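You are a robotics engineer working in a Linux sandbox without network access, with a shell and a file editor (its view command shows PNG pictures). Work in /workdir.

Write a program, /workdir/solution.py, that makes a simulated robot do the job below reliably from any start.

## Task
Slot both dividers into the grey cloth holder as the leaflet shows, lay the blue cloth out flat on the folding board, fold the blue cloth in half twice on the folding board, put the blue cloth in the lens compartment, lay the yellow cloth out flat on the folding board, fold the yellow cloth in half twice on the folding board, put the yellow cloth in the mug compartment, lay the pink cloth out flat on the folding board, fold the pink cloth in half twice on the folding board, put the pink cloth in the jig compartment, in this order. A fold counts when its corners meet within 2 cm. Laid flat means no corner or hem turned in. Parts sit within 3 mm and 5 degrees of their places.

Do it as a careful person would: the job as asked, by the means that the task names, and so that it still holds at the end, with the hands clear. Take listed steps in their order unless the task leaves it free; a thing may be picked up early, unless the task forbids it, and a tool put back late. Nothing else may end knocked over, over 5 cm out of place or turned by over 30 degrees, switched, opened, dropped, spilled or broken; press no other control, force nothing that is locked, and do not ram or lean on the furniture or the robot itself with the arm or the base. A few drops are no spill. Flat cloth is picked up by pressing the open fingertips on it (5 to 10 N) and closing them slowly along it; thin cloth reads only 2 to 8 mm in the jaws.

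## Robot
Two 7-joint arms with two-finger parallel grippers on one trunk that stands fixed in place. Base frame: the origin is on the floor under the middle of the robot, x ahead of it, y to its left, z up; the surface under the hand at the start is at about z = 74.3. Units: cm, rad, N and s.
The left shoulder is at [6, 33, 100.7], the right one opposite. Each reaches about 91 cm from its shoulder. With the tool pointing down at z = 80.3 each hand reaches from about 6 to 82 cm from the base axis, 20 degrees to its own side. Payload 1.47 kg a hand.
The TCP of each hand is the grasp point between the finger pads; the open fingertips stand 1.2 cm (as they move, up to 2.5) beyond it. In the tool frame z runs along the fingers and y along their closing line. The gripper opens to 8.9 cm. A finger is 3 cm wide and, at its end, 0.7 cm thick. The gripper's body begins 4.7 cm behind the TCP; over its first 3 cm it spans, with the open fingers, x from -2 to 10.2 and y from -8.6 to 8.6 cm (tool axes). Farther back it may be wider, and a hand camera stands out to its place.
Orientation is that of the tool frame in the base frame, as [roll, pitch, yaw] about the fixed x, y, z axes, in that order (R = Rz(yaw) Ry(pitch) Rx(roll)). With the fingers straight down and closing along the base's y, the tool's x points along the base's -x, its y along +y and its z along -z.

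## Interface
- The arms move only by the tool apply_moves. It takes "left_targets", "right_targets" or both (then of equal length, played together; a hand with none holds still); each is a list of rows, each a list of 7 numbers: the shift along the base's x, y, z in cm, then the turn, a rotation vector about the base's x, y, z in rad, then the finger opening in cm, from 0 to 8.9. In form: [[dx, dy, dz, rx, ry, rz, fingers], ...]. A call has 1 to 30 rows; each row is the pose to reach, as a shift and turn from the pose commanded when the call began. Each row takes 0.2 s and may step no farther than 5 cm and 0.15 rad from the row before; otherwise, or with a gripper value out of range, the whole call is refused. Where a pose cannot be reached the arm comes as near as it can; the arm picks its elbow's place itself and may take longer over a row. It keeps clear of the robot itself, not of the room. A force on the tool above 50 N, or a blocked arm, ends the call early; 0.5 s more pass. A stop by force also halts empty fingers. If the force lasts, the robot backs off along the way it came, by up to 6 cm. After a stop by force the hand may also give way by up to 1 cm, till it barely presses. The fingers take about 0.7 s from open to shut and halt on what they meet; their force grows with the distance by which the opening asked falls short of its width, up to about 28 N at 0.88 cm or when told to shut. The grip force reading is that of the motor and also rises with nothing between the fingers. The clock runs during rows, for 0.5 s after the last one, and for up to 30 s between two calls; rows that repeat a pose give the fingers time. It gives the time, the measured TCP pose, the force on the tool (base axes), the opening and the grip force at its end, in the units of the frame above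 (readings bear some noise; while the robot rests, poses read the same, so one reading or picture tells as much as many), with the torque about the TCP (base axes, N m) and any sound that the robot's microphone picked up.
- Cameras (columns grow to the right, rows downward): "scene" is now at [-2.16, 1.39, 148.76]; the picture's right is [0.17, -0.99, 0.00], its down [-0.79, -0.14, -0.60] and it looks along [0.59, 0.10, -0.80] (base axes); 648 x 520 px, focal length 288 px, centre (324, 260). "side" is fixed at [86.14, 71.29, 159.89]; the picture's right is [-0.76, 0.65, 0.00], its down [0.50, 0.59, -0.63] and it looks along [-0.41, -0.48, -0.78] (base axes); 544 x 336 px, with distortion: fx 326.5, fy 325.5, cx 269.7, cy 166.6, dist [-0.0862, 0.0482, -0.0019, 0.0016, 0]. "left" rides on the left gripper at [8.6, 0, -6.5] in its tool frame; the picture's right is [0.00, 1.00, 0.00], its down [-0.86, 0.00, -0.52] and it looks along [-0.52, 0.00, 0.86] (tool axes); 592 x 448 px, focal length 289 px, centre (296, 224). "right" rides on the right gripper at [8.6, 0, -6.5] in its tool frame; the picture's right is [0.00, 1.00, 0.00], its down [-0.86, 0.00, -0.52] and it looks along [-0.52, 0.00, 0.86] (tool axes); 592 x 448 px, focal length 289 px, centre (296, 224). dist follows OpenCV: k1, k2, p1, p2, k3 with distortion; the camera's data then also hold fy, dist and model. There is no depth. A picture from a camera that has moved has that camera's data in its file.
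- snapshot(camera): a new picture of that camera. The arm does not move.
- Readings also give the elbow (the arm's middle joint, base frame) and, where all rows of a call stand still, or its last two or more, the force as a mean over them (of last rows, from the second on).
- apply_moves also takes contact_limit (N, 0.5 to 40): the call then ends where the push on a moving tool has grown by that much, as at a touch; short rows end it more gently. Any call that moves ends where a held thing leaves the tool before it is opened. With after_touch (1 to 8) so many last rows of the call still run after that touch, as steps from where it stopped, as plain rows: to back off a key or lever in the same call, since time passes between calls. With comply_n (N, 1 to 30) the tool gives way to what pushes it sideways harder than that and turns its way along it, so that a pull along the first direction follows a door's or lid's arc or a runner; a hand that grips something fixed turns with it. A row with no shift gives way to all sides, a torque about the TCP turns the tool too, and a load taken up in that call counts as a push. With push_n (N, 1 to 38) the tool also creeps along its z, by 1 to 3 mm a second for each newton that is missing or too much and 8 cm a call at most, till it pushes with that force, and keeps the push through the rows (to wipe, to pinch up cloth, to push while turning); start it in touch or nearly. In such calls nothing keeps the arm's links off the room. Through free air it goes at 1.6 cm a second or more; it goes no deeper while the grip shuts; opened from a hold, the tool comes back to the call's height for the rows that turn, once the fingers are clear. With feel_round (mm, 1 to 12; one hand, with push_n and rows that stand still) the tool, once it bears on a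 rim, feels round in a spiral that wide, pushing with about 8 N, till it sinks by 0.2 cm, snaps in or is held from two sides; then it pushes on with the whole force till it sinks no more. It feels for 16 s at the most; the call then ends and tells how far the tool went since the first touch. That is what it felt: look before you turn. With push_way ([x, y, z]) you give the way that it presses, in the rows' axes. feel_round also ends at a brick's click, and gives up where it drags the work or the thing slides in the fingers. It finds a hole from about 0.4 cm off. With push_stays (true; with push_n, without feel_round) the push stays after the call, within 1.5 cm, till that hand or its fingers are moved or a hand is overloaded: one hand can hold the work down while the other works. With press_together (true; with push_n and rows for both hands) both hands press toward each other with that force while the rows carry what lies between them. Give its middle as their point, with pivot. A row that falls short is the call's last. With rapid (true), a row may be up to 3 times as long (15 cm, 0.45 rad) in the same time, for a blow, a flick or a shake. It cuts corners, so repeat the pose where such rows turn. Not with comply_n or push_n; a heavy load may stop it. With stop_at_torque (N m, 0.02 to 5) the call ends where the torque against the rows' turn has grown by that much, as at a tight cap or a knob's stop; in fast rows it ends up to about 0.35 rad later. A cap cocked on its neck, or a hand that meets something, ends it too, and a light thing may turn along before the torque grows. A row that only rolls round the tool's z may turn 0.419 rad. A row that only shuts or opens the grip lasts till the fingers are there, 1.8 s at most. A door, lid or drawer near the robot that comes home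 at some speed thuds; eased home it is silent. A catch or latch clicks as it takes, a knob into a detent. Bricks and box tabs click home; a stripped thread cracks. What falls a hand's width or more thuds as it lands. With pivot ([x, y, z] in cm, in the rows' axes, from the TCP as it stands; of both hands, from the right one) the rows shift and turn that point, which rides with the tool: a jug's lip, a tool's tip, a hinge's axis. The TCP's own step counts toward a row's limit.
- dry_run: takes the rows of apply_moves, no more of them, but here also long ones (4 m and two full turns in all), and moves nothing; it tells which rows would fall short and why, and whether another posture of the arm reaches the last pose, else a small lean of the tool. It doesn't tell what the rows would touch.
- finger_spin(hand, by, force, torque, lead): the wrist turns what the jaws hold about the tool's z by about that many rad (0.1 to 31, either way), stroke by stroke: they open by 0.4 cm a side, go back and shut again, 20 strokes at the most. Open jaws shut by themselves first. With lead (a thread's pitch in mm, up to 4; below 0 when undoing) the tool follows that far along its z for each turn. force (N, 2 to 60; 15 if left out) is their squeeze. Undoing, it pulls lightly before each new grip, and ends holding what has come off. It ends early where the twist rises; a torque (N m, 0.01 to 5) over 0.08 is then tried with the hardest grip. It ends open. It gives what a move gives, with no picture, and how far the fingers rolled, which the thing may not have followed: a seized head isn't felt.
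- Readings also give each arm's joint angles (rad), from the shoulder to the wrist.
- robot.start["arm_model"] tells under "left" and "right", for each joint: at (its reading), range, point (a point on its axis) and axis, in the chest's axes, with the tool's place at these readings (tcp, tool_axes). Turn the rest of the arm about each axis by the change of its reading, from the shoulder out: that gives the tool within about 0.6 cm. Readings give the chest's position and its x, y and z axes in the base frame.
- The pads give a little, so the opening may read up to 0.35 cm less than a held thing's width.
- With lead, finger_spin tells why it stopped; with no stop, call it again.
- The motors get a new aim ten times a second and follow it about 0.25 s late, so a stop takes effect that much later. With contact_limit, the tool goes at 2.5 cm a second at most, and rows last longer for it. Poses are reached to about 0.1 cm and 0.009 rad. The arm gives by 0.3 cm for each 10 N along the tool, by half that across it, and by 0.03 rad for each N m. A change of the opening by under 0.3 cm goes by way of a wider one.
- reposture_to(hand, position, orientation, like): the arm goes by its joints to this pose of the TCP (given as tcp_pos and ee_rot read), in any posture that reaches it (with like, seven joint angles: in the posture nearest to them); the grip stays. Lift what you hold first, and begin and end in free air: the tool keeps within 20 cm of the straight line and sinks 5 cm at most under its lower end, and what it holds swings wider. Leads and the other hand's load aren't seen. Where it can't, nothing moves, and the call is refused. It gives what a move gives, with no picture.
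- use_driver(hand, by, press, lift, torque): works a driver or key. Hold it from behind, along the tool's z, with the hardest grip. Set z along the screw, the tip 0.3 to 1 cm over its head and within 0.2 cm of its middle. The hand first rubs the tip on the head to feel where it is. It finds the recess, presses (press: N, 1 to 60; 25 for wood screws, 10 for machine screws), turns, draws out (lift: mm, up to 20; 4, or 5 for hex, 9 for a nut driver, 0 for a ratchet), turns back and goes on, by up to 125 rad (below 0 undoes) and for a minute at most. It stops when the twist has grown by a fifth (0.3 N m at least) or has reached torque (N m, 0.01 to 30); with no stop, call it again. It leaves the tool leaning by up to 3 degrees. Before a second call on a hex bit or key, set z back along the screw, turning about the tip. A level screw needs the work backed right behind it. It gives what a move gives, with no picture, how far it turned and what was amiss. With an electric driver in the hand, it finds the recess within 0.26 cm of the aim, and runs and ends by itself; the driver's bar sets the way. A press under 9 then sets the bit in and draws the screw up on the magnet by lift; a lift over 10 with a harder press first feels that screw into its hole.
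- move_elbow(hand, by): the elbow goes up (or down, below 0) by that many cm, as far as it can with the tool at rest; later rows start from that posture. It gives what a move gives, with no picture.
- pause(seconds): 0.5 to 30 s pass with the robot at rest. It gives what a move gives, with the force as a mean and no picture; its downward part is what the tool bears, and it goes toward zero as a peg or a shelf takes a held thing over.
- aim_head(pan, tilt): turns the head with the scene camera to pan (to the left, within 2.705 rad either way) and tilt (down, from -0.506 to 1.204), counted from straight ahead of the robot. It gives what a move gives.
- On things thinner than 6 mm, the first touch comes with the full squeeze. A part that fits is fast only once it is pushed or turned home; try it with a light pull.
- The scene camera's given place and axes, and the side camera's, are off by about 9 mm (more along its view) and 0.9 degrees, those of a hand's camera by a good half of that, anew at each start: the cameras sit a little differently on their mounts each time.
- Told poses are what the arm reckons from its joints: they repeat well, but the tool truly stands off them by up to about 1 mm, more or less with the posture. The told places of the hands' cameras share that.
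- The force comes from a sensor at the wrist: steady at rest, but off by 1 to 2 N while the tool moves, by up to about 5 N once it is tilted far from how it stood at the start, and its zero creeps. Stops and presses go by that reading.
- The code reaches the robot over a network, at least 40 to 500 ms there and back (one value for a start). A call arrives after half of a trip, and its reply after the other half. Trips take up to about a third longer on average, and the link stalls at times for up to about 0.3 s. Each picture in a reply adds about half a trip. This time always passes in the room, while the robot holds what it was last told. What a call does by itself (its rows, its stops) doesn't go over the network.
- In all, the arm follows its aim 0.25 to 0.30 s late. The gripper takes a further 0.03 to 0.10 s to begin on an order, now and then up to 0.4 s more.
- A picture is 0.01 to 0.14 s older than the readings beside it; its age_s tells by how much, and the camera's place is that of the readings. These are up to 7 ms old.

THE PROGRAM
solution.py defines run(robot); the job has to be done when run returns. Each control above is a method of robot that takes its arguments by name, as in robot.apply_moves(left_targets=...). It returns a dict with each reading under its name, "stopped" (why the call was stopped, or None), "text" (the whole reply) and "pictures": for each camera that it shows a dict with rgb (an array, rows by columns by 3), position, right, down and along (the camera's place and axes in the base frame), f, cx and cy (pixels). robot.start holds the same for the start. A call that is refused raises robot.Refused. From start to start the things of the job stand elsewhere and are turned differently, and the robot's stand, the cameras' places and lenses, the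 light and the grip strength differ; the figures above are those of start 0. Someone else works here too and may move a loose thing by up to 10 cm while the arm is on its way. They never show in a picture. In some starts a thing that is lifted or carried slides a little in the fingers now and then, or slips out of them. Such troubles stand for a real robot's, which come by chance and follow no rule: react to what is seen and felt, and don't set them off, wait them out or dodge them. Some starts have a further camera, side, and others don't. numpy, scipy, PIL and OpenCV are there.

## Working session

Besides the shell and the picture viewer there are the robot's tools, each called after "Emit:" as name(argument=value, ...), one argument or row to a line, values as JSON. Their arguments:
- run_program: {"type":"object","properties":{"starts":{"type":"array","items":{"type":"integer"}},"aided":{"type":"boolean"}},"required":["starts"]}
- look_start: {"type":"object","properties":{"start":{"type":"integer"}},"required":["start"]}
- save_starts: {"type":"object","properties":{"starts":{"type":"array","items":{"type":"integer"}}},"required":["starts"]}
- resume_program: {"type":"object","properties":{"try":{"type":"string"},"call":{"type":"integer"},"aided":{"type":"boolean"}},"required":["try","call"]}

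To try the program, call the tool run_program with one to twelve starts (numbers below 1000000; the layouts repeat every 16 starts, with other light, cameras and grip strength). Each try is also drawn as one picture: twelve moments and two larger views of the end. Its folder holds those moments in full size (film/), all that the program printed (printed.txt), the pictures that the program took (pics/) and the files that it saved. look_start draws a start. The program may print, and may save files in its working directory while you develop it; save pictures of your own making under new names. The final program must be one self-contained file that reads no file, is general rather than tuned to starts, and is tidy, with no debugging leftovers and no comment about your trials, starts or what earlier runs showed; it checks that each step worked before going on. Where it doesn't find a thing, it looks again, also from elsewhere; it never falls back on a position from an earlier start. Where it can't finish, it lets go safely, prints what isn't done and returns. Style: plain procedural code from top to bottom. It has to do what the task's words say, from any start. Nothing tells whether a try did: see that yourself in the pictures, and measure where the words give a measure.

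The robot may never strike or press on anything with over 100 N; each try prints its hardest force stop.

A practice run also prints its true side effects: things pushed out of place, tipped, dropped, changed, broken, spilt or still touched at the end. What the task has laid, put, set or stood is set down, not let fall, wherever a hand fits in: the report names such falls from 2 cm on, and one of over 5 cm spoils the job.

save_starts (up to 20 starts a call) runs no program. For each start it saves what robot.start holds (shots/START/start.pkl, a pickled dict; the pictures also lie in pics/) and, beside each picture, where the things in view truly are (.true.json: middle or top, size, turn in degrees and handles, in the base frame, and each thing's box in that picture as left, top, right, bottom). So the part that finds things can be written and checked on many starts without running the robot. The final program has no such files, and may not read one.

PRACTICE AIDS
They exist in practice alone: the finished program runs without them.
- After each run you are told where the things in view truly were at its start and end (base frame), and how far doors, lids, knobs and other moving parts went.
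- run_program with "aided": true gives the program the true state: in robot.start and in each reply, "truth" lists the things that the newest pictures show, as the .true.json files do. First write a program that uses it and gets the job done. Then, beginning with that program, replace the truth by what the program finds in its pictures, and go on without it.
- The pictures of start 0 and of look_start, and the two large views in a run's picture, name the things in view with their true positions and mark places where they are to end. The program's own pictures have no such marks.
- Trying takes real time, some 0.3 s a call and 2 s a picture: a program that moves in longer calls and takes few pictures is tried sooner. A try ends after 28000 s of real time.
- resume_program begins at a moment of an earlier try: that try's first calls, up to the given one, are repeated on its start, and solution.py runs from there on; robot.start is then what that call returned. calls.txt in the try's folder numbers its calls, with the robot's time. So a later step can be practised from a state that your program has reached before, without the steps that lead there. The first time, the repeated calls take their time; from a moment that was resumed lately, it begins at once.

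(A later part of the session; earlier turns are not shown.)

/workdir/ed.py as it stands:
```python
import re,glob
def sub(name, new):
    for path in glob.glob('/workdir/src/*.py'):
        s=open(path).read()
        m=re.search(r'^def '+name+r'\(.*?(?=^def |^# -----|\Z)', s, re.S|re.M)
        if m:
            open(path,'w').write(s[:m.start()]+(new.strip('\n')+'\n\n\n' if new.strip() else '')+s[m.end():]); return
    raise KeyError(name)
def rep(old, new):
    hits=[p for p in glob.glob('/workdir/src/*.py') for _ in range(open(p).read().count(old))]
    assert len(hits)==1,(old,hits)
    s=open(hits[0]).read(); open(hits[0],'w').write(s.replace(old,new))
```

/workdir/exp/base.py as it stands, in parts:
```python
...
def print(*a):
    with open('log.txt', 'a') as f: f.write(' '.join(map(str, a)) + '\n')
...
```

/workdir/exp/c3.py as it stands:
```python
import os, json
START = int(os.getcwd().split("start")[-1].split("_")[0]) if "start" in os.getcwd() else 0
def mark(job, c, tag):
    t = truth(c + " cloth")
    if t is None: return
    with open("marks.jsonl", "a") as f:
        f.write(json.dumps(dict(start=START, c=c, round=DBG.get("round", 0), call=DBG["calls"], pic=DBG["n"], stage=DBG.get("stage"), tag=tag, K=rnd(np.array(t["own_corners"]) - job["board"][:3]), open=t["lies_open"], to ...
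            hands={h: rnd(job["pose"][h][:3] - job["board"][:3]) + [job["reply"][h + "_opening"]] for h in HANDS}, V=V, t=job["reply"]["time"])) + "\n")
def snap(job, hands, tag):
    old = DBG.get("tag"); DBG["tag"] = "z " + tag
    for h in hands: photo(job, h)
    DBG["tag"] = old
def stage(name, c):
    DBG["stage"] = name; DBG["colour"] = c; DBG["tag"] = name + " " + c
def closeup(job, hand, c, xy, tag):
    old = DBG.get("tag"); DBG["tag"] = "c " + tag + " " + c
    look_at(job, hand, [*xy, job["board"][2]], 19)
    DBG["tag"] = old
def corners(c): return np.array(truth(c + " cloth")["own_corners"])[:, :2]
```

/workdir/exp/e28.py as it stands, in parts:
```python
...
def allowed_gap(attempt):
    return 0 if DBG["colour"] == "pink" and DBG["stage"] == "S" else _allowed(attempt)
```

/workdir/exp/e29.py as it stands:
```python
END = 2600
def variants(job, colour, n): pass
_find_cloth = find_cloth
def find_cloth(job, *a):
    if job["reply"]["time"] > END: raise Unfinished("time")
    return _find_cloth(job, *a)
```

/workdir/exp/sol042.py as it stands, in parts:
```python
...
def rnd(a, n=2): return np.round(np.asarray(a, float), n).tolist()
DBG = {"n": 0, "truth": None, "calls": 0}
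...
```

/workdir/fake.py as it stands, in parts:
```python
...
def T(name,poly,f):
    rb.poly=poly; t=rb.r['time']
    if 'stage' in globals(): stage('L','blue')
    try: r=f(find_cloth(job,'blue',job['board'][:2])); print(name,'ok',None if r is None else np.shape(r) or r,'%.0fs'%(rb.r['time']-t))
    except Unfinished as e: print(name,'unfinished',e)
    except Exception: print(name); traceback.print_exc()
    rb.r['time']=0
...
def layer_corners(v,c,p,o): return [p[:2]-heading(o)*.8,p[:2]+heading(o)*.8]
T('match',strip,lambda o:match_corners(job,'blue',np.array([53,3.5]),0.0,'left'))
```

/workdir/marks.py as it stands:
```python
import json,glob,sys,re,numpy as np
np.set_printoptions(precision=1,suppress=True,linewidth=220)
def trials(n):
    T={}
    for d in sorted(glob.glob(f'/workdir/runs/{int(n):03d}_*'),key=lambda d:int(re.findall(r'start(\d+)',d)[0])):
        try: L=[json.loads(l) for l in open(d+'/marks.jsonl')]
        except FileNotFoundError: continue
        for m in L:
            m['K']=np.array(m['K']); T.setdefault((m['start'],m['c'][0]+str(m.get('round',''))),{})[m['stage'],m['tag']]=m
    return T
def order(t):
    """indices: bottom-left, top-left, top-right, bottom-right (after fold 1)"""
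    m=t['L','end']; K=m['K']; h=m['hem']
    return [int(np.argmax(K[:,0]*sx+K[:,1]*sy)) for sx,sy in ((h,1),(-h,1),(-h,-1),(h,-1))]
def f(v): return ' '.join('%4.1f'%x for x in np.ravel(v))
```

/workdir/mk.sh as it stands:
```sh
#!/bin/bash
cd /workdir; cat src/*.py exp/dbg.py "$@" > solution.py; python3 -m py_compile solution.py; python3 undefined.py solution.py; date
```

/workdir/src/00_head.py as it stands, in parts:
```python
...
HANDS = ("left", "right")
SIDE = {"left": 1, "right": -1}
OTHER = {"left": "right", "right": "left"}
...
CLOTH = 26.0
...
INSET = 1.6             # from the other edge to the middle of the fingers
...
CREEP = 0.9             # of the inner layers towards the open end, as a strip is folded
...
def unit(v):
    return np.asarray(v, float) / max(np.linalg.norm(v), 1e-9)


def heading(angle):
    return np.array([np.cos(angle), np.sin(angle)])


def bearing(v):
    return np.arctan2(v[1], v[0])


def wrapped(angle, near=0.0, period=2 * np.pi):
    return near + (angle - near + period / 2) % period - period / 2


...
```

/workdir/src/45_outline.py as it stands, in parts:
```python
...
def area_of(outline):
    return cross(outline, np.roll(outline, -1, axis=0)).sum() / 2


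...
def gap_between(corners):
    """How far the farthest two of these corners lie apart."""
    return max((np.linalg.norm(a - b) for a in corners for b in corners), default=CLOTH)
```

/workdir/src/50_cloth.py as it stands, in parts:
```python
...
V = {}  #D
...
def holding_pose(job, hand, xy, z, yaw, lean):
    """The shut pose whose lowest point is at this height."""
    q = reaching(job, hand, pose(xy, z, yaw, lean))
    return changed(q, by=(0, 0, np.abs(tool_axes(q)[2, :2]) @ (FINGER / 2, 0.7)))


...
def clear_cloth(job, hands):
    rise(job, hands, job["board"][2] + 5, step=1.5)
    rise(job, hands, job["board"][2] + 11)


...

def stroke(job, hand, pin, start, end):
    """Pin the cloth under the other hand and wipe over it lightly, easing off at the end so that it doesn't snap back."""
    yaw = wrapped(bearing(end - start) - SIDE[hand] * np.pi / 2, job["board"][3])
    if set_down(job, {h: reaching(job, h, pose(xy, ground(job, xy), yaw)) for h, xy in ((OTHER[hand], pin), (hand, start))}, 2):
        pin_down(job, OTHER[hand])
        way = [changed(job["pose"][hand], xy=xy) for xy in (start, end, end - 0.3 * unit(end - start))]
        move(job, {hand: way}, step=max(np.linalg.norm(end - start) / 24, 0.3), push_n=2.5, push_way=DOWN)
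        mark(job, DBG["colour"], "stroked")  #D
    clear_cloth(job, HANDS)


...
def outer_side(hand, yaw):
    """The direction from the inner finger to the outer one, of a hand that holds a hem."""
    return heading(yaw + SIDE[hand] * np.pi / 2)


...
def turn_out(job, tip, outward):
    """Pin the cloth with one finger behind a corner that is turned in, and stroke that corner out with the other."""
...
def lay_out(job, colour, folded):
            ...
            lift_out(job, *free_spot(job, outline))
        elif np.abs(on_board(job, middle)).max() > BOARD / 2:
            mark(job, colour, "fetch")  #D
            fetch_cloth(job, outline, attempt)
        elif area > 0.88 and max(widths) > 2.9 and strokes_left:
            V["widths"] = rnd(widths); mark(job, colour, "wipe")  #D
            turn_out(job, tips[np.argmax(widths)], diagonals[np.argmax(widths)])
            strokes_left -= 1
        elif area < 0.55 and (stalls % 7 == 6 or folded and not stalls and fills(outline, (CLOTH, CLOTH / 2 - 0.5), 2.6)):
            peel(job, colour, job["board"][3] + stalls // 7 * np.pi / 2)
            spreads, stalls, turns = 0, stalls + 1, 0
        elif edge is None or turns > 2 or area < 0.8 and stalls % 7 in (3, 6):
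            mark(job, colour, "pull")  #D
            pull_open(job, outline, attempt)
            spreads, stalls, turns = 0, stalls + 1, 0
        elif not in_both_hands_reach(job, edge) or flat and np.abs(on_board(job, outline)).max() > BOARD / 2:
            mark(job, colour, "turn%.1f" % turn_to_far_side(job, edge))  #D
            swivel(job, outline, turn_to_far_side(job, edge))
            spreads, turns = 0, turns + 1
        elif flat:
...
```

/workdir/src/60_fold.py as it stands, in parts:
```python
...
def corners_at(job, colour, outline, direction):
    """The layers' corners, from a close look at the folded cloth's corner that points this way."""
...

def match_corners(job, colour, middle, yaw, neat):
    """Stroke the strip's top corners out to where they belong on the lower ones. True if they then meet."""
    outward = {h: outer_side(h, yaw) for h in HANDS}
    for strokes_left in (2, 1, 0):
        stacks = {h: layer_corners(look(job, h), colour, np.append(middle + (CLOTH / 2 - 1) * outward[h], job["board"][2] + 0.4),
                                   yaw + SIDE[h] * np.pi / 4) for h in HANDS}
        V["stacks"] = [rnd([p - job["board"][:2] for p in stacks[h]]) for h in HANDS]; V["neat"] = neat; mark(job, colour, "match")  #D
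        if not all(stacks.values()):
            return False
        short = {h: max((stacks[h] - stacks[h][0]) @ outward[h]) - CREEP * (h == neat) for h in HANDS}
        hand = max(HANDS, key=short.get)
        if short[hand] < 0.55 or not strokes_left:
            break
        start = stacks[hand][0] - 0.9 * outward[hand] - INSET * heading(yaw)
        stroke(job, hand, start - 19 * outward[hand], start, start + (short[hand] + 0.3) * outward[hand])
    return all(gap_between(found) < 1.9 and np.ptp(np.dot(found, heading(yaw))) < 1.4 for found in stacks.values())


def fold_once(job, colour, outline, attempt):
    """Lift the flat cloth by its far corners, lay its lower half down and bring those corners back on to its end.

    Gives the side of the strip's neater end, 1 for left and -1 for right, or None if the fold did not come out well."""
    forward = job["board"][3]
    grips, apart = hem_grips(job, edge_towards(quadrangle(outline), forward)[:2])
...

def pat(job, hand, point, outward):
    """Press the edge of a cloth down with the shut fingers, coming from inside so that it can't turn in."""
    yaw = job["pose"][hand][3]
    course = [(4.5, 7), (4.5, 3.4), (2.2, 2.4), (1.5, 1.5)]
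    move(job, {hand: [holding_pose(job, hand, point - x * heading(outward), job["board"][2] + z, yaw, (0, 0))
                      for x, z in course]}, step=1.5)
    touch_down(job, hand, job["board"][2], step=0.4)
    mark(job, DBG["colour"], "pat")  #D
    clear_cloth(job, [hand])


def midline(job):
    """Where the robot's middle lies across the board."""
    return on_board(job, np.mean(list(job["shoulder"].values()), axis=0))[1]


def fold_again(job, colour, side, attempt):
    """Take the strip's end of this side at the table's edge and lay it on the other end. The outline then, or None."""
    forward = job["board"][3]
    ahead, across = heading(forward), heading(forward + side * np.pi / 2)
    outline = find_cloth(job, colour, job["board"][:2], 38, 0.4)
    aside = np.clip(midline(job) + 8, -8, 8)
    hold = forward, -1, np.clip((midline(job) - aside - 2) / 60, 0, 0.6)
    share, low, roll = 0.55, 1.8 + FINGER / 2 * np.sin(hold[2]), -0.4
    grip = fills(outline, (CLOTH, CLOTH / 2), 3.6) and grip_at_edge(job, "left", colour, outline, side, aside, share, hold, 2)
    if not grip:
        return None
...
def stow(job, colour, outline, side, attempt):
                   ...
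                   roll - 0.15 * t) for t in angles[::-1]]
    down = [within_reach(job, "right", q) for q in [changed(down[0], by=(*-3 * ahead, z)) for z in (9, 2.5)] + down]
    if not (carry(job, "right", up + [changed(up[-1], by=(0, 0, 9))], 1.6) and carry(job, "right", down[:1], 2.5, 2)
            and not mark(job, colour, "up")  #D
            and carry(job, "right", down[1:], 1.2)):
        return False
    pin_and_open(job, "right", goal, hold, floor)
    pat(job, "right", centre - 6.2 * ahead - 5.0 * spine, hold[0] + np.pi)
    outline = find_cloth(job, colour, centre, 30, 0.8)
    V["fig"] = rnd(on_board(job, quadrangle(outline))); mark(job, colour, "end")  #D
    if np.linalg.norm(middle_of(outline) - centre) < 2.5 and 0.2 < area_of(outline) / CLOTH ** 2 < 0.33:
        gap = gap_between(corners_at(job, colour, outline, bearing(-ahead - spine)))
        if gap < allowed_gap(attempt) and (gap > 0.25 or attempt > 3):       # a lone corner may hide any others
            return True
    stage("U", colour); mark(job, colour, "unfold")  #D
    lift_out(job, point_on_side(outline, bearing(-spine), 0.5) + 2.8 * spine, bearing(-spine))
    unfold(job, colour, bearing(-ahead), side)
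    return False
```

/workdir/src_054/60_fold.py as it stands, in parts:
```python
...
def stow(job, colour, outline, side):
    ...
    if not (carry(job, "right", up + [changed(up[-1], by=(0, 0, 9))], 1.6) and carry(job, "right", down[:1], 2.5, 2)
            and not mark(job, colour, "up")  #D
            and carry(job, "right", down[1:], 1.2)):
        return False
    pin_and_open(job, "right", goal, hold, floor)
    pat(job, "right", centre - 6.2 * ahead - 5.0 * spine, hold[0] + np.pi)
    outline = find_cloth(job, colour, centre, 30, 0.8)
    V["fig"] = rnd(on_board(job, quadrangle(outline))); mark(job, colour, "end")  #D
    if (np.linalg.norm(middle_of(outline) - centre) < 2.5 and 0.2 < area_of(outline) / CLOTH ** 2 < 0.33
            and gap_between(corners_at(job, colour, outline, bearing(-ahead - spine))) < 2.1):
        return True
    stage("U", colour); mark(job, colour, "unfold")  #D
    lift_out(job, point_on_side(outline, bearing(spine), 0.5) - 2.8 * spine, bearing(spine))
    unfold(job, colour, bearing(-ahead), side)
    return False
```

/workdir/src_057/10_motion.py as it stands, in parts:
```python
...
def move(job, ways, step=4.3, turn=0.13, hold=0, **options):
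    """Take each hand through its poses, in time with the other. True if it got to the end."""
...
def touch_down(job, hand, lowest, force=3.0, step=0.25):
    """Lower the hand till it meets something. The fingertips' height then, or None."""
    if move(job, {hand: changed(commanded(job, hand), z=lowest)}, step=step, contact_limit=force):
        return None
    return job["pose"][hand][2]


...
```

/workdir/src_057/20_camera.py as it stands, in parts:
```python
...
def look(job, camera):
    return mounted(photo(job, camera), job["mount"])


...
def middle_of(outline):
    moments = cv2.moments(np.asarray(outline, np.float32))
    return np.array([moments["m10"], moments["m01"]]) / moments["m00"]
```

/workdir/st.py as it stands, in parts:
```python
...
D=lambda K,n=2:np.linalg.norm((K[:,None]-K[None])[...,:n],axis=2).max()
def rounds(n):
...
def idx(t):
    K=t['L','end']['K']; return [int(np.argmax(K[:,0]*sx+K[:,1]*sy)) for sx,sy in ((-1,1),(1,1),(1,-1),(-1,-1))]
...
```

```bash
cd /workdir && cat > d51.py <<'E'
from st import *
R=[]
for n in sys.argv[1].split(','):
  for name,L,t in rounds(n):
    if ('F1','end') not in t or ('F1','match') not in t: continue
    i=idx(t); K=t['F1','end']['K'][i]; V=t['F1','match']['V']; ne=int(V['neat']=='right')
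    tr=[(K[1]-K[0])[:2],(K[2]-K[3])[:2]*[1,-1]]
    se=[]
    for s,sg in zip(V['stacks'],(1,-1)):
        s=np.array(s).reshape(-1,2)*[1,sg]
        se.append(np.ptp(s,axis=0) if len(s) else [9,9])
    ns=sum(m['tag']=='stroked' for m in L)
    d=D(t['F2','end']['K']) if ('F2','end') in t else -1
    ds=D(t['S','end']['K']) if ('S','end') in t else -1
    R.append((d,'%s n%d neat %4.1f %4.1f (%.1f %.1f) held %4.1f %4.1f (%.1f %.1f) F2 %.1f S %.1f'%(name,ns,*tr[ne],*se[ne],*tr[1-ne],*se[1-ne],d,ds)))
for _,s in sorted(R): print(s)
E
python3 d51.py 56,57
```

```text
240y0 n0 neat  1.4 -0.7 (1.4 0.8) held  0.3 -0.1 (0.1 0.1) F2 -1.0 S -1.0
240y1 n0 neat -0.1 -1.4 (0.1 0.9) held  1.6 -0.6 (1.4 0.5) F2 -1.0 S -1.0
241y1 n1 neat  1.9 -1.6 (1.9 1.7) held -2.0  0.2 (2.0 0.5) F2 -1.0 S -1.0
244y1 n1 neat  1.4 -1.6 (1.3 1.5) held -1.5  0.5 (1.7 0.8) F2 -1.0 S -1.0
245b0 n1 neat  0.7 -1.1 (0.7 1.1) held  0.3  0.1 (0.0 0.1) F2 -1.0 S -1.0
246y0 n0 neat  0.6 -0.9 (0.5 0.9) held -0.5  0.2 (0.7 0.4) F2 -1.0 S -1.0
247p0 n0 neat  0.6 -0.5 (0.7 0.5) held  0.2 -0.3 (0.1 0.1) F2 -1.0 S -1.0
247p1 n0 neat  1.3 -1.0 (1.3 1.1) held  0.2  0.1 (0.1 0.1) F2 -1.0 S -1.0
251p2 n0 neat  0.3 -0.9 (0.0 0.0) held -0.3  0.7 (0.5 0.9) F2 -1.0 S -1.0
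251p3 n2 neat -2.6  0.2 (2.5 0.3) held  1.1 -1.0 (0.8 0.9) F2 -1.0 S -1.0
254b0 n0 neat  0.2 -1.0 (0.2 0.9) held -0.3 -0.3 (0.5 0.2) F2 -1.0 S -1.0
259p0 n2 neat -0.1 -1.5 (0.3 1.2) held  0.4 -1.5 (0.5 2.5) F2 -1.0 S -1.0
260y0 n2 neat -0.7 -5.0 (0.7 2.4) held  0.2 -0.3 (0.1 0.0) F2 -1.0 S -1.0
261y1 n0 neat  1.5 -1.1 (1.5 1.2) held -0.8 -0.1 (0.9 0.0) F2 -1.0 S -1.0
270y0 n2 neat  0.9 -1.7 (0.9 1.7) held -0.5 -1.5 (0.5 0.2) F2 -1.0 S -1.0
270y1 n1 neat  0.6 -0.8 (0.6 0.9) held -0.6 -0.0 (0.7 0.2) F2 -1.0 S -1.0
271p3 n0 neat  1.8 -1.5 (1.8 1.5) held -0.4  0.2 (0.6 0.2) F2 -1.0 S -1.0
271p5 n0 neat  0.4 -1.3 (0.3 1.3) held -0.7 -0.2 (0.7 0.1) F2 -1.0 S -1.0
263b0 n1 neat  0.5 -1.3 (0.4 1.3) held  0.6 -0.1 (0.1 0.1) F2 0.6 S 1.7
259y0 n1 neat  0.3 -1.0 (0.1 0.9) held -0.2  0.4 (0.1 0.1) F2 0.6 S 0.8
247b0 n0 neat  0.2 -1.1 (0.1 0.9) held -0.1 -0.5 (0.0 0.1) F2 0.6 S 0.4
242p0 n1 neat  0.3 -0.3 (0.0 0.1) held  0.3  0.1 (0.1 0.0) F2 0.7 S 0.8
266y1 n1 neat  0.4 -1.4 (0.4 1.3) held -0.2  0.2 (0.5 0.3) F2 0.7 S 2.9
246p0 n2 neat  0.2 -1.0 (0.2 0.8) held  0.8 -1.0 (1.0 1.1) F2 0.7 S 0.6
260b0 n1 neat  0.8 -1.2 (0.8 1.2) held -0.1  0.5 (0.1 0.0) F2 0.7 S 1.3
255y0 n1 neat  0.7 -1.4 (0.8 1.5) held  0.0  0.6 (0.1 0.1) F2 0.8 S 3.3
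271p4 n1 neat  0.3 -0.8 (0.3 0.7) held  0.8 -0.3 (0.1 0.1) F2 0.8 S 0.9
242y1 n0 neat  0.1 -1.0 (0.3 0.9) held -0.3 -0.2 (0.3 0.1) F2 0.9 S 1.1
241b0 n1 neat  0.3 -0.9 (0.2 0.9) held  0.7  0.0 (0.1 0.1) F2 0.9 S 1.1
271b0 n1 neat  0.9 -0.7 (1.1 0.9) held -0.1 -0.3 (0.0 0.1) F2 0.9 S 0.9
242b0 n0 neat  0.2 -1.1 (0.1 1.1) held -0.3  0.5 (0.5 0.6) F2 1.0 S 1.1
261y0 n1 neat  1.0 -1.3 (1.1 1.3) held  0.2  0.6 (0.1 0.1) F2 1.1 S 2.4
260p0 n2 neat  0.3 -1.1 (0.3 1.0) held  1.0 -0.3 (0.1 0.1) F2 1.1 S 1.2
270b0 n0 neat  0.2 -1.3 (0.2 1.2) held -0.3 -0.4 (0.3 0.6) F2 1.1 S 1.1
258b1 n1 neat -0.7 -1.5 (0.7 0.5) held  1.0  0.4 (0.1 0.0) F2 1.1 S 1.2
266b0 n1 neat  0.7 -1.0 (0.8 1.0) held  0.2 -0.3 (0.2 0.1) F2 1.1 S 1.3
255b0 n0 neat  0.3 -1.1 (0.2 1.0) held -0.8  0.6 (0.7 0.5) F2 1.1 S 1.5
260y1 n1 neat  0.5 -1.5 (0.4 1.3) held -0.3  0.8 (0.3 0.9) F2 1.2 S 1.6
269y1 n0 neat -0.5 -0.6 (0.6 0.5) held  0.3 -0.9 (0.0 0.0) F2 1.2 S 2.1
254b2 n0 neat  0.3 -1.8 (0.4 1.8) held -0.2 -0.1 (0.1 0.0) F2 1.3 S 2.2
256b0 n1 neat  0.0 -1.4 (0.1 1.3) held -0.6 -0.2 (0.7 0.1) F2 1.3 S 1.7
256p0 n0 neat -0.6 -0.0 (0.6 0.2) held -0.9 -0.7 (0.8 0.7) F2 1.3 S 1.9
246b0 n0 neat  0.0 -0.4 (0.1 0.1) held  0.8 -0.4 (0.7 0.4) F2 1.3 S 1.5
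249b2 n0 neat  0.5 -1.1 (0.4 1.0) held  0.7 -0.1 (0.1 0.1) F2 1.3 S 1.7
245y0 n1 neat  1.1 -1.6 (1.2 1.5) held  0.5 -0.3 (0.5 0.3) F2 1.4 S 0.9
253b2 n0 neat  0.4 -1.7 (0.3 1.4) held  0.3  0.2 (0.1 0.0) F2 1.4 S 1.4
245p0 n0 neat  0.9 -1.6 (0.9 1.5) held  0.8  0.0 (0.1 0.1) F2 1.4 S 1.3
271y0 n0 neat  1.1 -0.9 (1.0 0.9) held -0.6 -0.0 (0.7 0.1) F2 1.4 S 1.6
241p0 n1 neat  0.0 -0.3 (0.1 0.1) held  0.7 -0.1 (0.1 0.0) F2 1.4 S 1.7
251b0 n1 neat  0.8 -0.7 (0.7 0.6) held  0.3 -0.4 (0.2 0.3) F2 1.4 S 2.1
253b0 n1 neat  0.2 -1.3 (0.1 1.3) held -0.7  0.8 (0.7 0.9) F2 1.5 S 2.7
244b0 n0 neat  0.5 -1.5 (0.5 1.5) held  0.2  0.4 (0.1 0.1) F2 1.5 S 1.5
256b1 n2 neat  0.7 -1.4 (0.6 1.3) held -0.1  1.0 (0.1 0.1) F2 1.5 S 1.8
261b1 n1 neat -0.3 -1.0 (0.5 0.7) held  0.0 -0.3 (0.1 0.1) F2 1.5 S 2.1
244y2 n1 neat  0.1 -1.3 (0.1 1.1) held -0.6  0.7 (0.5 0.8) F2 1.5 S 3.4
255p0 n2 neat  0.2 -0.9 (0.3 0.9) held  0.8 -1.5 (0.7 1.5) F2 1.6 S 1.5
256y0 n0 neat  1.1 -1.2 (1.1 1.2) held -0.6 -0.1 (0.9 0.2) F2 1.6 S 1.6
258b0 n0 neat  0.3 -1.4 (0.1 0.1) held  0.5  0.1 (0.2 0.1) F2 1.6 S 1.9
246y1 n1 neat -1.1  0.2 (1.0 0.6) held -0.4 -0.5 (0.4 0.5) F2 1.6 S 1.9
259p2 n2 neat -0.1 -1.2 (0.3 0.9) held  0.0 -0.5 (0.2 0.5) F2 1.6 S 1.4
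251y0 n1 neat  0.4 -0.1 (0.0 0.2) held  0.4 -0.4 (0.4 0.4) F2 1.7 S 1.8
266y0 n2 neat  0.3  0.3 (0.1 0.0) held  0.1 -0.7 (0.1 0.6) F2 1.7 S -1.0
240y2 n0 neat -1.1 -1.5 (0.1 0.0) held  0.5  0.0 (0.0 0.1) F2 1.7 S 2.3
240b0 n1 neat -0.3 -1.1 (0.4 0.9) held -0.6  0.8 (0.7 0.9) F2 1.7 S 1.6
256p2 n0 neat  0.3 -0.9 (0.2 0.7) held  1.0 -1.0 (1.1 1.0) F2 1.8 S 1.8
254b3 n0 neat -0.9 -0.7 (0.9 0.4) held -0.8 -0.0 (0.9 0.1) F2 1.9 S -1.0
245b1 n1 neat  0.9 -1.2 (0.9 1.3) held  0.9  0.0 (0.1 0.0) F2 1.9 S 2.2
251p1 n0 neat  1.2 -0.7 (1.2 0.9) held  1.1  0.0 (0.1 0.0) F2 1.9 S -1.0
249b1 n0 neat  1.1 -1.1 (1.2 1.1) held  0.1 -0.2 (0.0 0.1) F2 2.1 S -1.0
249b0 n0 neat  0.8 -1.4 (0.9 1.4) held  0.4  0.2 (0.1 0.1) F2 2.1 S -1.0
259p1 n1 neat  1.1 -0.7 (1.1 0.7) held  0.1 -0.5 (0.1 0.0) F2 2.2 S -1.0
261b2 n0 neat -0.7 -0.7 (0.8 0.5) held -0.4  0.6 (0.4 0.6) F2 2.2 S 2.3
247y1 n0 neat  0.0 -0.8 (0.1 0.7) held  1.7  1.0 (0.1 0.1) F2 2.2 S 3.1
244y0 n0 neat -0.9 -0.4 (1.0 0.1) held  0.6 -0.2 (0.0 0.0) F2 2.3 S 2.4
266p0 n2 neat -1.6 -1.5 (0.5 1.8) held  0.2  0.3 (0.1 0.0) F2 2.4 S 2.4
269b0 n2 neat -0.7 -2.1 (0.8 1.4) held -0.5  0.5 (0.5 0.6) F2 2.4 S 2.3
271p2 n0 neat  0.4 -1.2 (0.4 1.1) held  0.5  0.4 (0.0 0.1) F2 2.5 S -1.0
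253b1 n1 neat -1.1  0.0 (1.0 0.0) held  0.0 -0.6 (0.0 0.0) F2 2.6 S -1.0
259b1 n0 neat  0.4 -1.1 (0.3 1.1) held  1.7  0.6 (1.5 0.8) F2 2.6 S 1.9
241y2 n0 neat  0.6 -1.4 (0.5 1.4) held -2.5 -0.9 (1.2 0.5) F2 2.8 S 3.4
247y0 n0 neat  0.3 -0.3 (0.1 0.2) held -1.9 -1.8 (0.1 0.1) F2 3.3 S -1.0
255y1 n0 neat -1.6 -2.5 (0.1 0.1) held  0.1  0.3 (0.0 0.1) F2 3.7 S 3.7
261b0 n0 neat  0.1 -1.4 (0.1 0.0) held -0.1  0.2 (0.2 0.1) F2 4.6 S 4.9
269y0 n2 neat  2.3 -4.0 (0.1 0.1) held -1.4  1.2 (1.5 1.2) F2 5.0 S -1.0
256p1 n0 neat -0.1  0.3 (0.1 0.1) held  1.8 -5.3 (0.1 0.1) F2 8.2 S -1.0
242y0 n0 neat  1.3 -0.8 (1.3 0.8) held  0.0 -0.3 (0.1 0.1) F2 13.8 S -1.0
```

```bash
cd /workdir && python3 - <<'E'
from ed import *
rep('''def stroke(job, hand, pin, start, end):''','''def stroke(job, hand, yaw, pin, start, end):''')
rep('''    yaw = wrapped(bearing(end - start) - SIDE[hand] * np.pi / 2, job["board"][3])
''','')
sub('match_corners','''
def match_corners(job, colour, middle, yaw, neat):
    """Stroke the strip's top corners out to where they belong on the lower ones. True if they then meet.

    They may hardly fall short of the lower hem, since the next fold hides them."""
    axes = {h: np.array([outer_side(h, yaw), heading(yaw)]) for h in HANDS}
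    allowed = {neat: np.array([0.55, 0.45]), OTHER[neat]: np.array([0.55, 0.8])}
    for strokes_left in (3, 2, 1, 0):
        stacks = {h: layer_corners(look(job, h), colour, np.append(middle + (CLOTH / 2 - 1) * axes[h][0], job["board"][2] + 0.4),
                                   yaw + SIDE[h] * np.pi / 4) for h in HANDS}
        V["stacks"] = [rnd([p - job["board"][:2] for p in stacks[h]]) for h in HANDS]; V["neat"] = neat; mark(job, colour, "match")  #D
        if not all(stacks.values()):
            return False
        short = {h: np.max((stacks[h] - stacks[h][0]) @ axes[h].T - (CREEP * (h == neat), 0), axis=0, initial=0) for h in HANDS}
        hand = max(HANDS, key=lambda h: max(short[h] - allowed[h]))
        excess = max(short[hand] - allowed[hand])
        if excess < 0 or not strokes_left:
            break
        start, shift = stacks[hand][0] - (0.9, INSET) @ axes[hand], short[hand] @ axes[hand]
        stroke(job, hand, yaw, start - 19 * axes[hand][0], start, start + shift + 0.3 * unit(shift))
    return (all(short[h][1] < allowed[h][1] + 0.2 for h in HANDS)
            and all(gap_between(found) < 1.9 and np.ptp(np.dot(found, heading(yaw))) < 1.4 for found in stacks.values()))
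''')
sub('pat','''
def pat(job, hand, point, outward):
    """Press the edge of a cloth down with the shut fingers, coming from inside so that it can't turn in. How thick it is."""
    course = [(4.5, 7), (4.5, 3.4), (2.2, 2.4), (1.5, 1.5), (1.5, 0)]
    way = [holding_pose(job, hand, point - x * heading(outward), job["level"][hand] + z, job["pose"][hand][3], (0, 0))
           for x, z in course]
    move(job, {hand: way[:-1]}, step=1.5)
    touch_down(job, hand, job["board"][2], step=0.4)
    thickness = job["pose"][hand][2] - way[-1][2]
    V["pat"] = rnd(thickness); mark(job, DBG["colour"], "pat")  #D
    clear_cloth(job, [hand])
    return thickness


def lies_neatly(job, colour, outline, centre, inward, yaw, attempt):
    """True if the stowed cloth's corners are seen to meet and just four layers are felt next to them.

    The two inward directions lead away from its hems and from its other open side."""
    found = corners_at(job, colour, outline, bearing(-inward.sum(axis=0)))
    if not found: return False  #D
    corner = np.maximum(np.min((found - centre) @ inward.T, axis=0), (-7.2, -6.6))
    move(job, {"right": holding_pose(job, "right", centre, job["board"][2] + 11, yaw, (0, 0))})
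    thickness = pat(job, "right", centre + (corner + (-0.35, 0.35)) @ inward, bearing(-inward[0]))
    V["corner"] = rnd(corner); V["inward"] = rnd(inward); V["centre"] = rnd(centre - job["board"][:2]); mark(job, colour, "felt")  #D
    return gap_between(found) < allowed_gap(attempt) and 0.45 < thickness < 0.71
''')
rep('''    outline = find_cloth(job, colour, centre, 30, 0.8)
''','''    yaw, outline = job["pose"]["right"][3], find_cloth(job, colour, centre, 30, 0.8)
''')
rep('''    if np.linalg.norm(middle_of(outline) - centre) < 2.5 and 0.2 < area_of(outline) / CLOTH ** 2 < 0.33:
        gap = gap_between(corners_at(job, colour, outline, bearing(-ahead - spine)))
        if gap < allowed_gap(attempt) and (gap > 0.25 or attempt > 3):       # a lone corner may hide any others
            return True
''','''    if (np.linalg.norm(middle_of(outline) - centre) < 2.5 and 0.2 < area_of(outline) / CLOTH ** 2 < 0.33
            and lies_neatly(job, colour, outline, centre, np.array([ahead, spine]), yaw, attempt)):
        return True
''')
rep('(stalls % 7 == 6 or folded','(stalls % 6 == 5 or folded')
rep('stalls // 7 * np.pi / 2','stalls // 6 * np.pi / 2')
rep('stalls % 7 in (3, 6)','stalls % 6 in (3, 5)')
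E
sed -i 's/^END = 2600/END = 2400/' exp/e29.py; cat fake.py | head -60; ./mk.sh exp/c3.py exp/e29.py
```

```text
"""smoke test of solution.py with a kinematic stub"""
import pickle,os,sys,traceback
os.makedirs('/tmp/fk_start0',exist_ok=True); os.chdir('/tmp/fk_start0'); os.system('rm -f /tmp/fk_start0/*')
exec(open('/workdir/solution.py').read())
class Fake:
    class Refused(Exception): pass
    def __init__(s):
        s.start=pickle.load(open('/workdir/shots/5/start.pkl','rb')); s.r={k:v for k,v in s.start.items() if k!='pictures'}; s.r.update(stopped=None,text=''); s.poly=None; s.held=.3
    def apply_moves(s,**k):
        s.r=dict(s.r,stopped=None); n=0
        for h in HANDS:
            rows=k.get(h+'_targets')
            if not rows: continue
            rows=np.array(rows); assert 1<=len(rows)<=30,len(rows); assert np.isfinite(rows).all(); assert n in(0,len(rows)); n=len(rows)
            d=np.diff(np.vstack([np.zeros(7),rows]),axis=0); m=3 if k.get('rapid') else 1
            assert np.linalg.norm(d[:,:3],axis=1).max()<5*m and 0<=rows[:,6].min() and rows[:,6].max()<=8.9
            R=Rotation.from_rotvec(rows[-1,3:6])*Rotation.from_euler('xyz',s.r[h+'_ee_rot']); p=np.array(s.r[h+'_tcp_pos'])+rows[-1,:3]
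            z=p[2]+TIP*R.as_matrix()[2,2]
            if k.get('contact_limit',9)<8 and z<74.5: p[2]+=74.5-z; s.r['stopped']='touch'
            s.r.update({h+'_tcp_pos':list(p),h+'_ee_rot':list(R.as_euler('xyz')),h+'_opening':max(rows[-1,6],s.held)})
        s.r['time']+=.2*n+.6
        return s.r
    def reposture_to(s,**k): return s.r
    def snapshot(s,camera):
        R=Rotation.from_euler('xyz',s.r[camera+'_ee_rot']).as_matrix()
        p=dict(position=np.array(s.r[camera+'_tcp_pos'])+R@[8.6,0,-6.5],right=R@[0,1,0],down=R@unit([-.86,0,-.52]),along=R@unit([-.52,0,.86]),f=289,cx=296,cy=224,camera=camera,rgb=np.full((448,592,3),60,np.uint8))
        v=mounted(p,{}); P=np.array(s.poly,float); P=np.concatenate([np.linspace(a,b,40) for a,b in zip(P,np.roll(P,-1,0))])
        px=np.clip(project(v,np.column_stack([P+[45,3.5],np.full(len(P),74.6)])),-3000,3000)
        cv2.fillPoly(p['rgb'],[px.round().astype(np.int32)],(60,110,200))
        return dict(s.r,pictures={camera:p})
rb=Fake(); job=connect(rb)
job.update(board=np.array([45,3.5,74.3,0]),holder=np.array([47.5,-33.5,74.4,0]),table=74.0,front=-19,slotted=2,others=[],level={h:74.3 for h in HANDS})
def box(a,b,c,d): return [(a,c),(b,c),(b,d),(a,d)]
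def T(name,poly,f):
    rb.poly=poly; t=rb.r['time']
    if 'stage' in globals(): stage('L','blue')
    try: r=f(find_cloth(job,'blue',job['board'][:2])); print(name,'ok',None if r is None else np.shape(r) or r,'%.0fs'%(rb.r['time']-t))
    except Unfinished as e: print(name,'unfinished',e)
    except Exception: print(name); traceback.print_exc()
    rb.r['time']=0
sq=box(-13,13,-13,13); strip=box(-5,8,-13,13)
T('lay',[(-13,-13),(13,-13),(13,8),(8,13),(-13,13)],lambda o:lay_out(job,'blue',True))
T('F1',box(-13,8,-13,13),lambda o:fold_once(job,'blue',o,0))
for side in (1,-1):
    T('peel',strip,lambda o:peel(job,'blue',0.0))
    T('unfold',box(-6,7,-6,7),lambda o:unfold(job,'blue',1.57,side))
    _sh=shove
    def shove(*a): _sh(*a); rb.poly=NEXT
    NEXT=box(-21.2,4.8,-2,11); T('F2',strip,lambda o:fold_again(job,'blue',side,0))
    rb.held=.45; NEXT=box(-21.2,-8,-13,0); T('S',box(-6,7,-6,7),lambda o:stow(job,'blue',o,side,0)); rb.held=.3
    shove=_sh
_lc=layer_corners
def layer_corners(v,c,p,o): return [p[:2]-heading(o)*.8,p[:2]+heading(o)*.8]
T('match',strip,lambda o:match_corners(job,'blue',np.array([53,3.5]),0.0,'left'))
undefined set() unused {'traced', '_photo', 'closeup', 'layout'}
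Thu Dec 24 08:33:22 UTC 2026
```

```bash
cd /workdir && sed -i "s/^T('lay'/PATIENCE=300\nT('lay'/" fake.py && cat >> fake.py <<'E'
T('ear',sq,lambda o:turn_out(job,np.array([33.,15.]),unit([-1,1])))
T('neat',sq,lambda o:lies_neatly(job,'blue',o,np.array([39.,-25.]),np.array([[1.,0],[0,1]]),1.57,0))
E
timeout 100 python3 fake.py; grep -c wipe /tmp/fk_start0/marks.jsonl; grep -c turn_out /tmp/fk_start0/log.txt; grep turn_out /tmp/fk_start0/log.txt | tail -4 | cut -c1-150; cp -r src src_059
```

```text
lay unfinished it would not lie flat in good time
F1 ok 1 100s
peel ok None 100s
unfold ok None 161s
F2 ok None 276s
S ok False 324s
peel ok None 96s
unfold ok None 187s
F2 ok None 277s
S ok False 356s
match ok False 103s
ear ok None 30s
neat ok False 19s
7
  #79 [lay_out>turn_out] t=246.39999999999992 | l [54.39, 14.38, 74.02, -0.79, 0.0, 0.0] F=[0.0, 0.0, 0.0] o=6.3 g=0.1 !! 
  #887 [turn_out>park] t=15.600000000000001 | l [42.0, 39.5, 104.3, 0.18, -0.0, 0.0] F=[0.0, 0.0, 0.0] o=8.9 g=0.1 !! 
  #889 [turn_out>set_down] t=19.8 | r [35.69, 12.31, 76.8, 0.79, -0.08, 0.08] F=[0.0, 0.0, 0.0] o=0.3 g=0.1 !! 
  #891 [<lambda>>turn_out] t=27.8 | r [33.46, 14.54, 74.02, 0.79, -0.0, -0.0] F=[0.0, 0.0, 0.0] o=6.3 g=0.1 !! 
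grep: /tmp/fk_start0/marks.jsonl: No such file or directory
```

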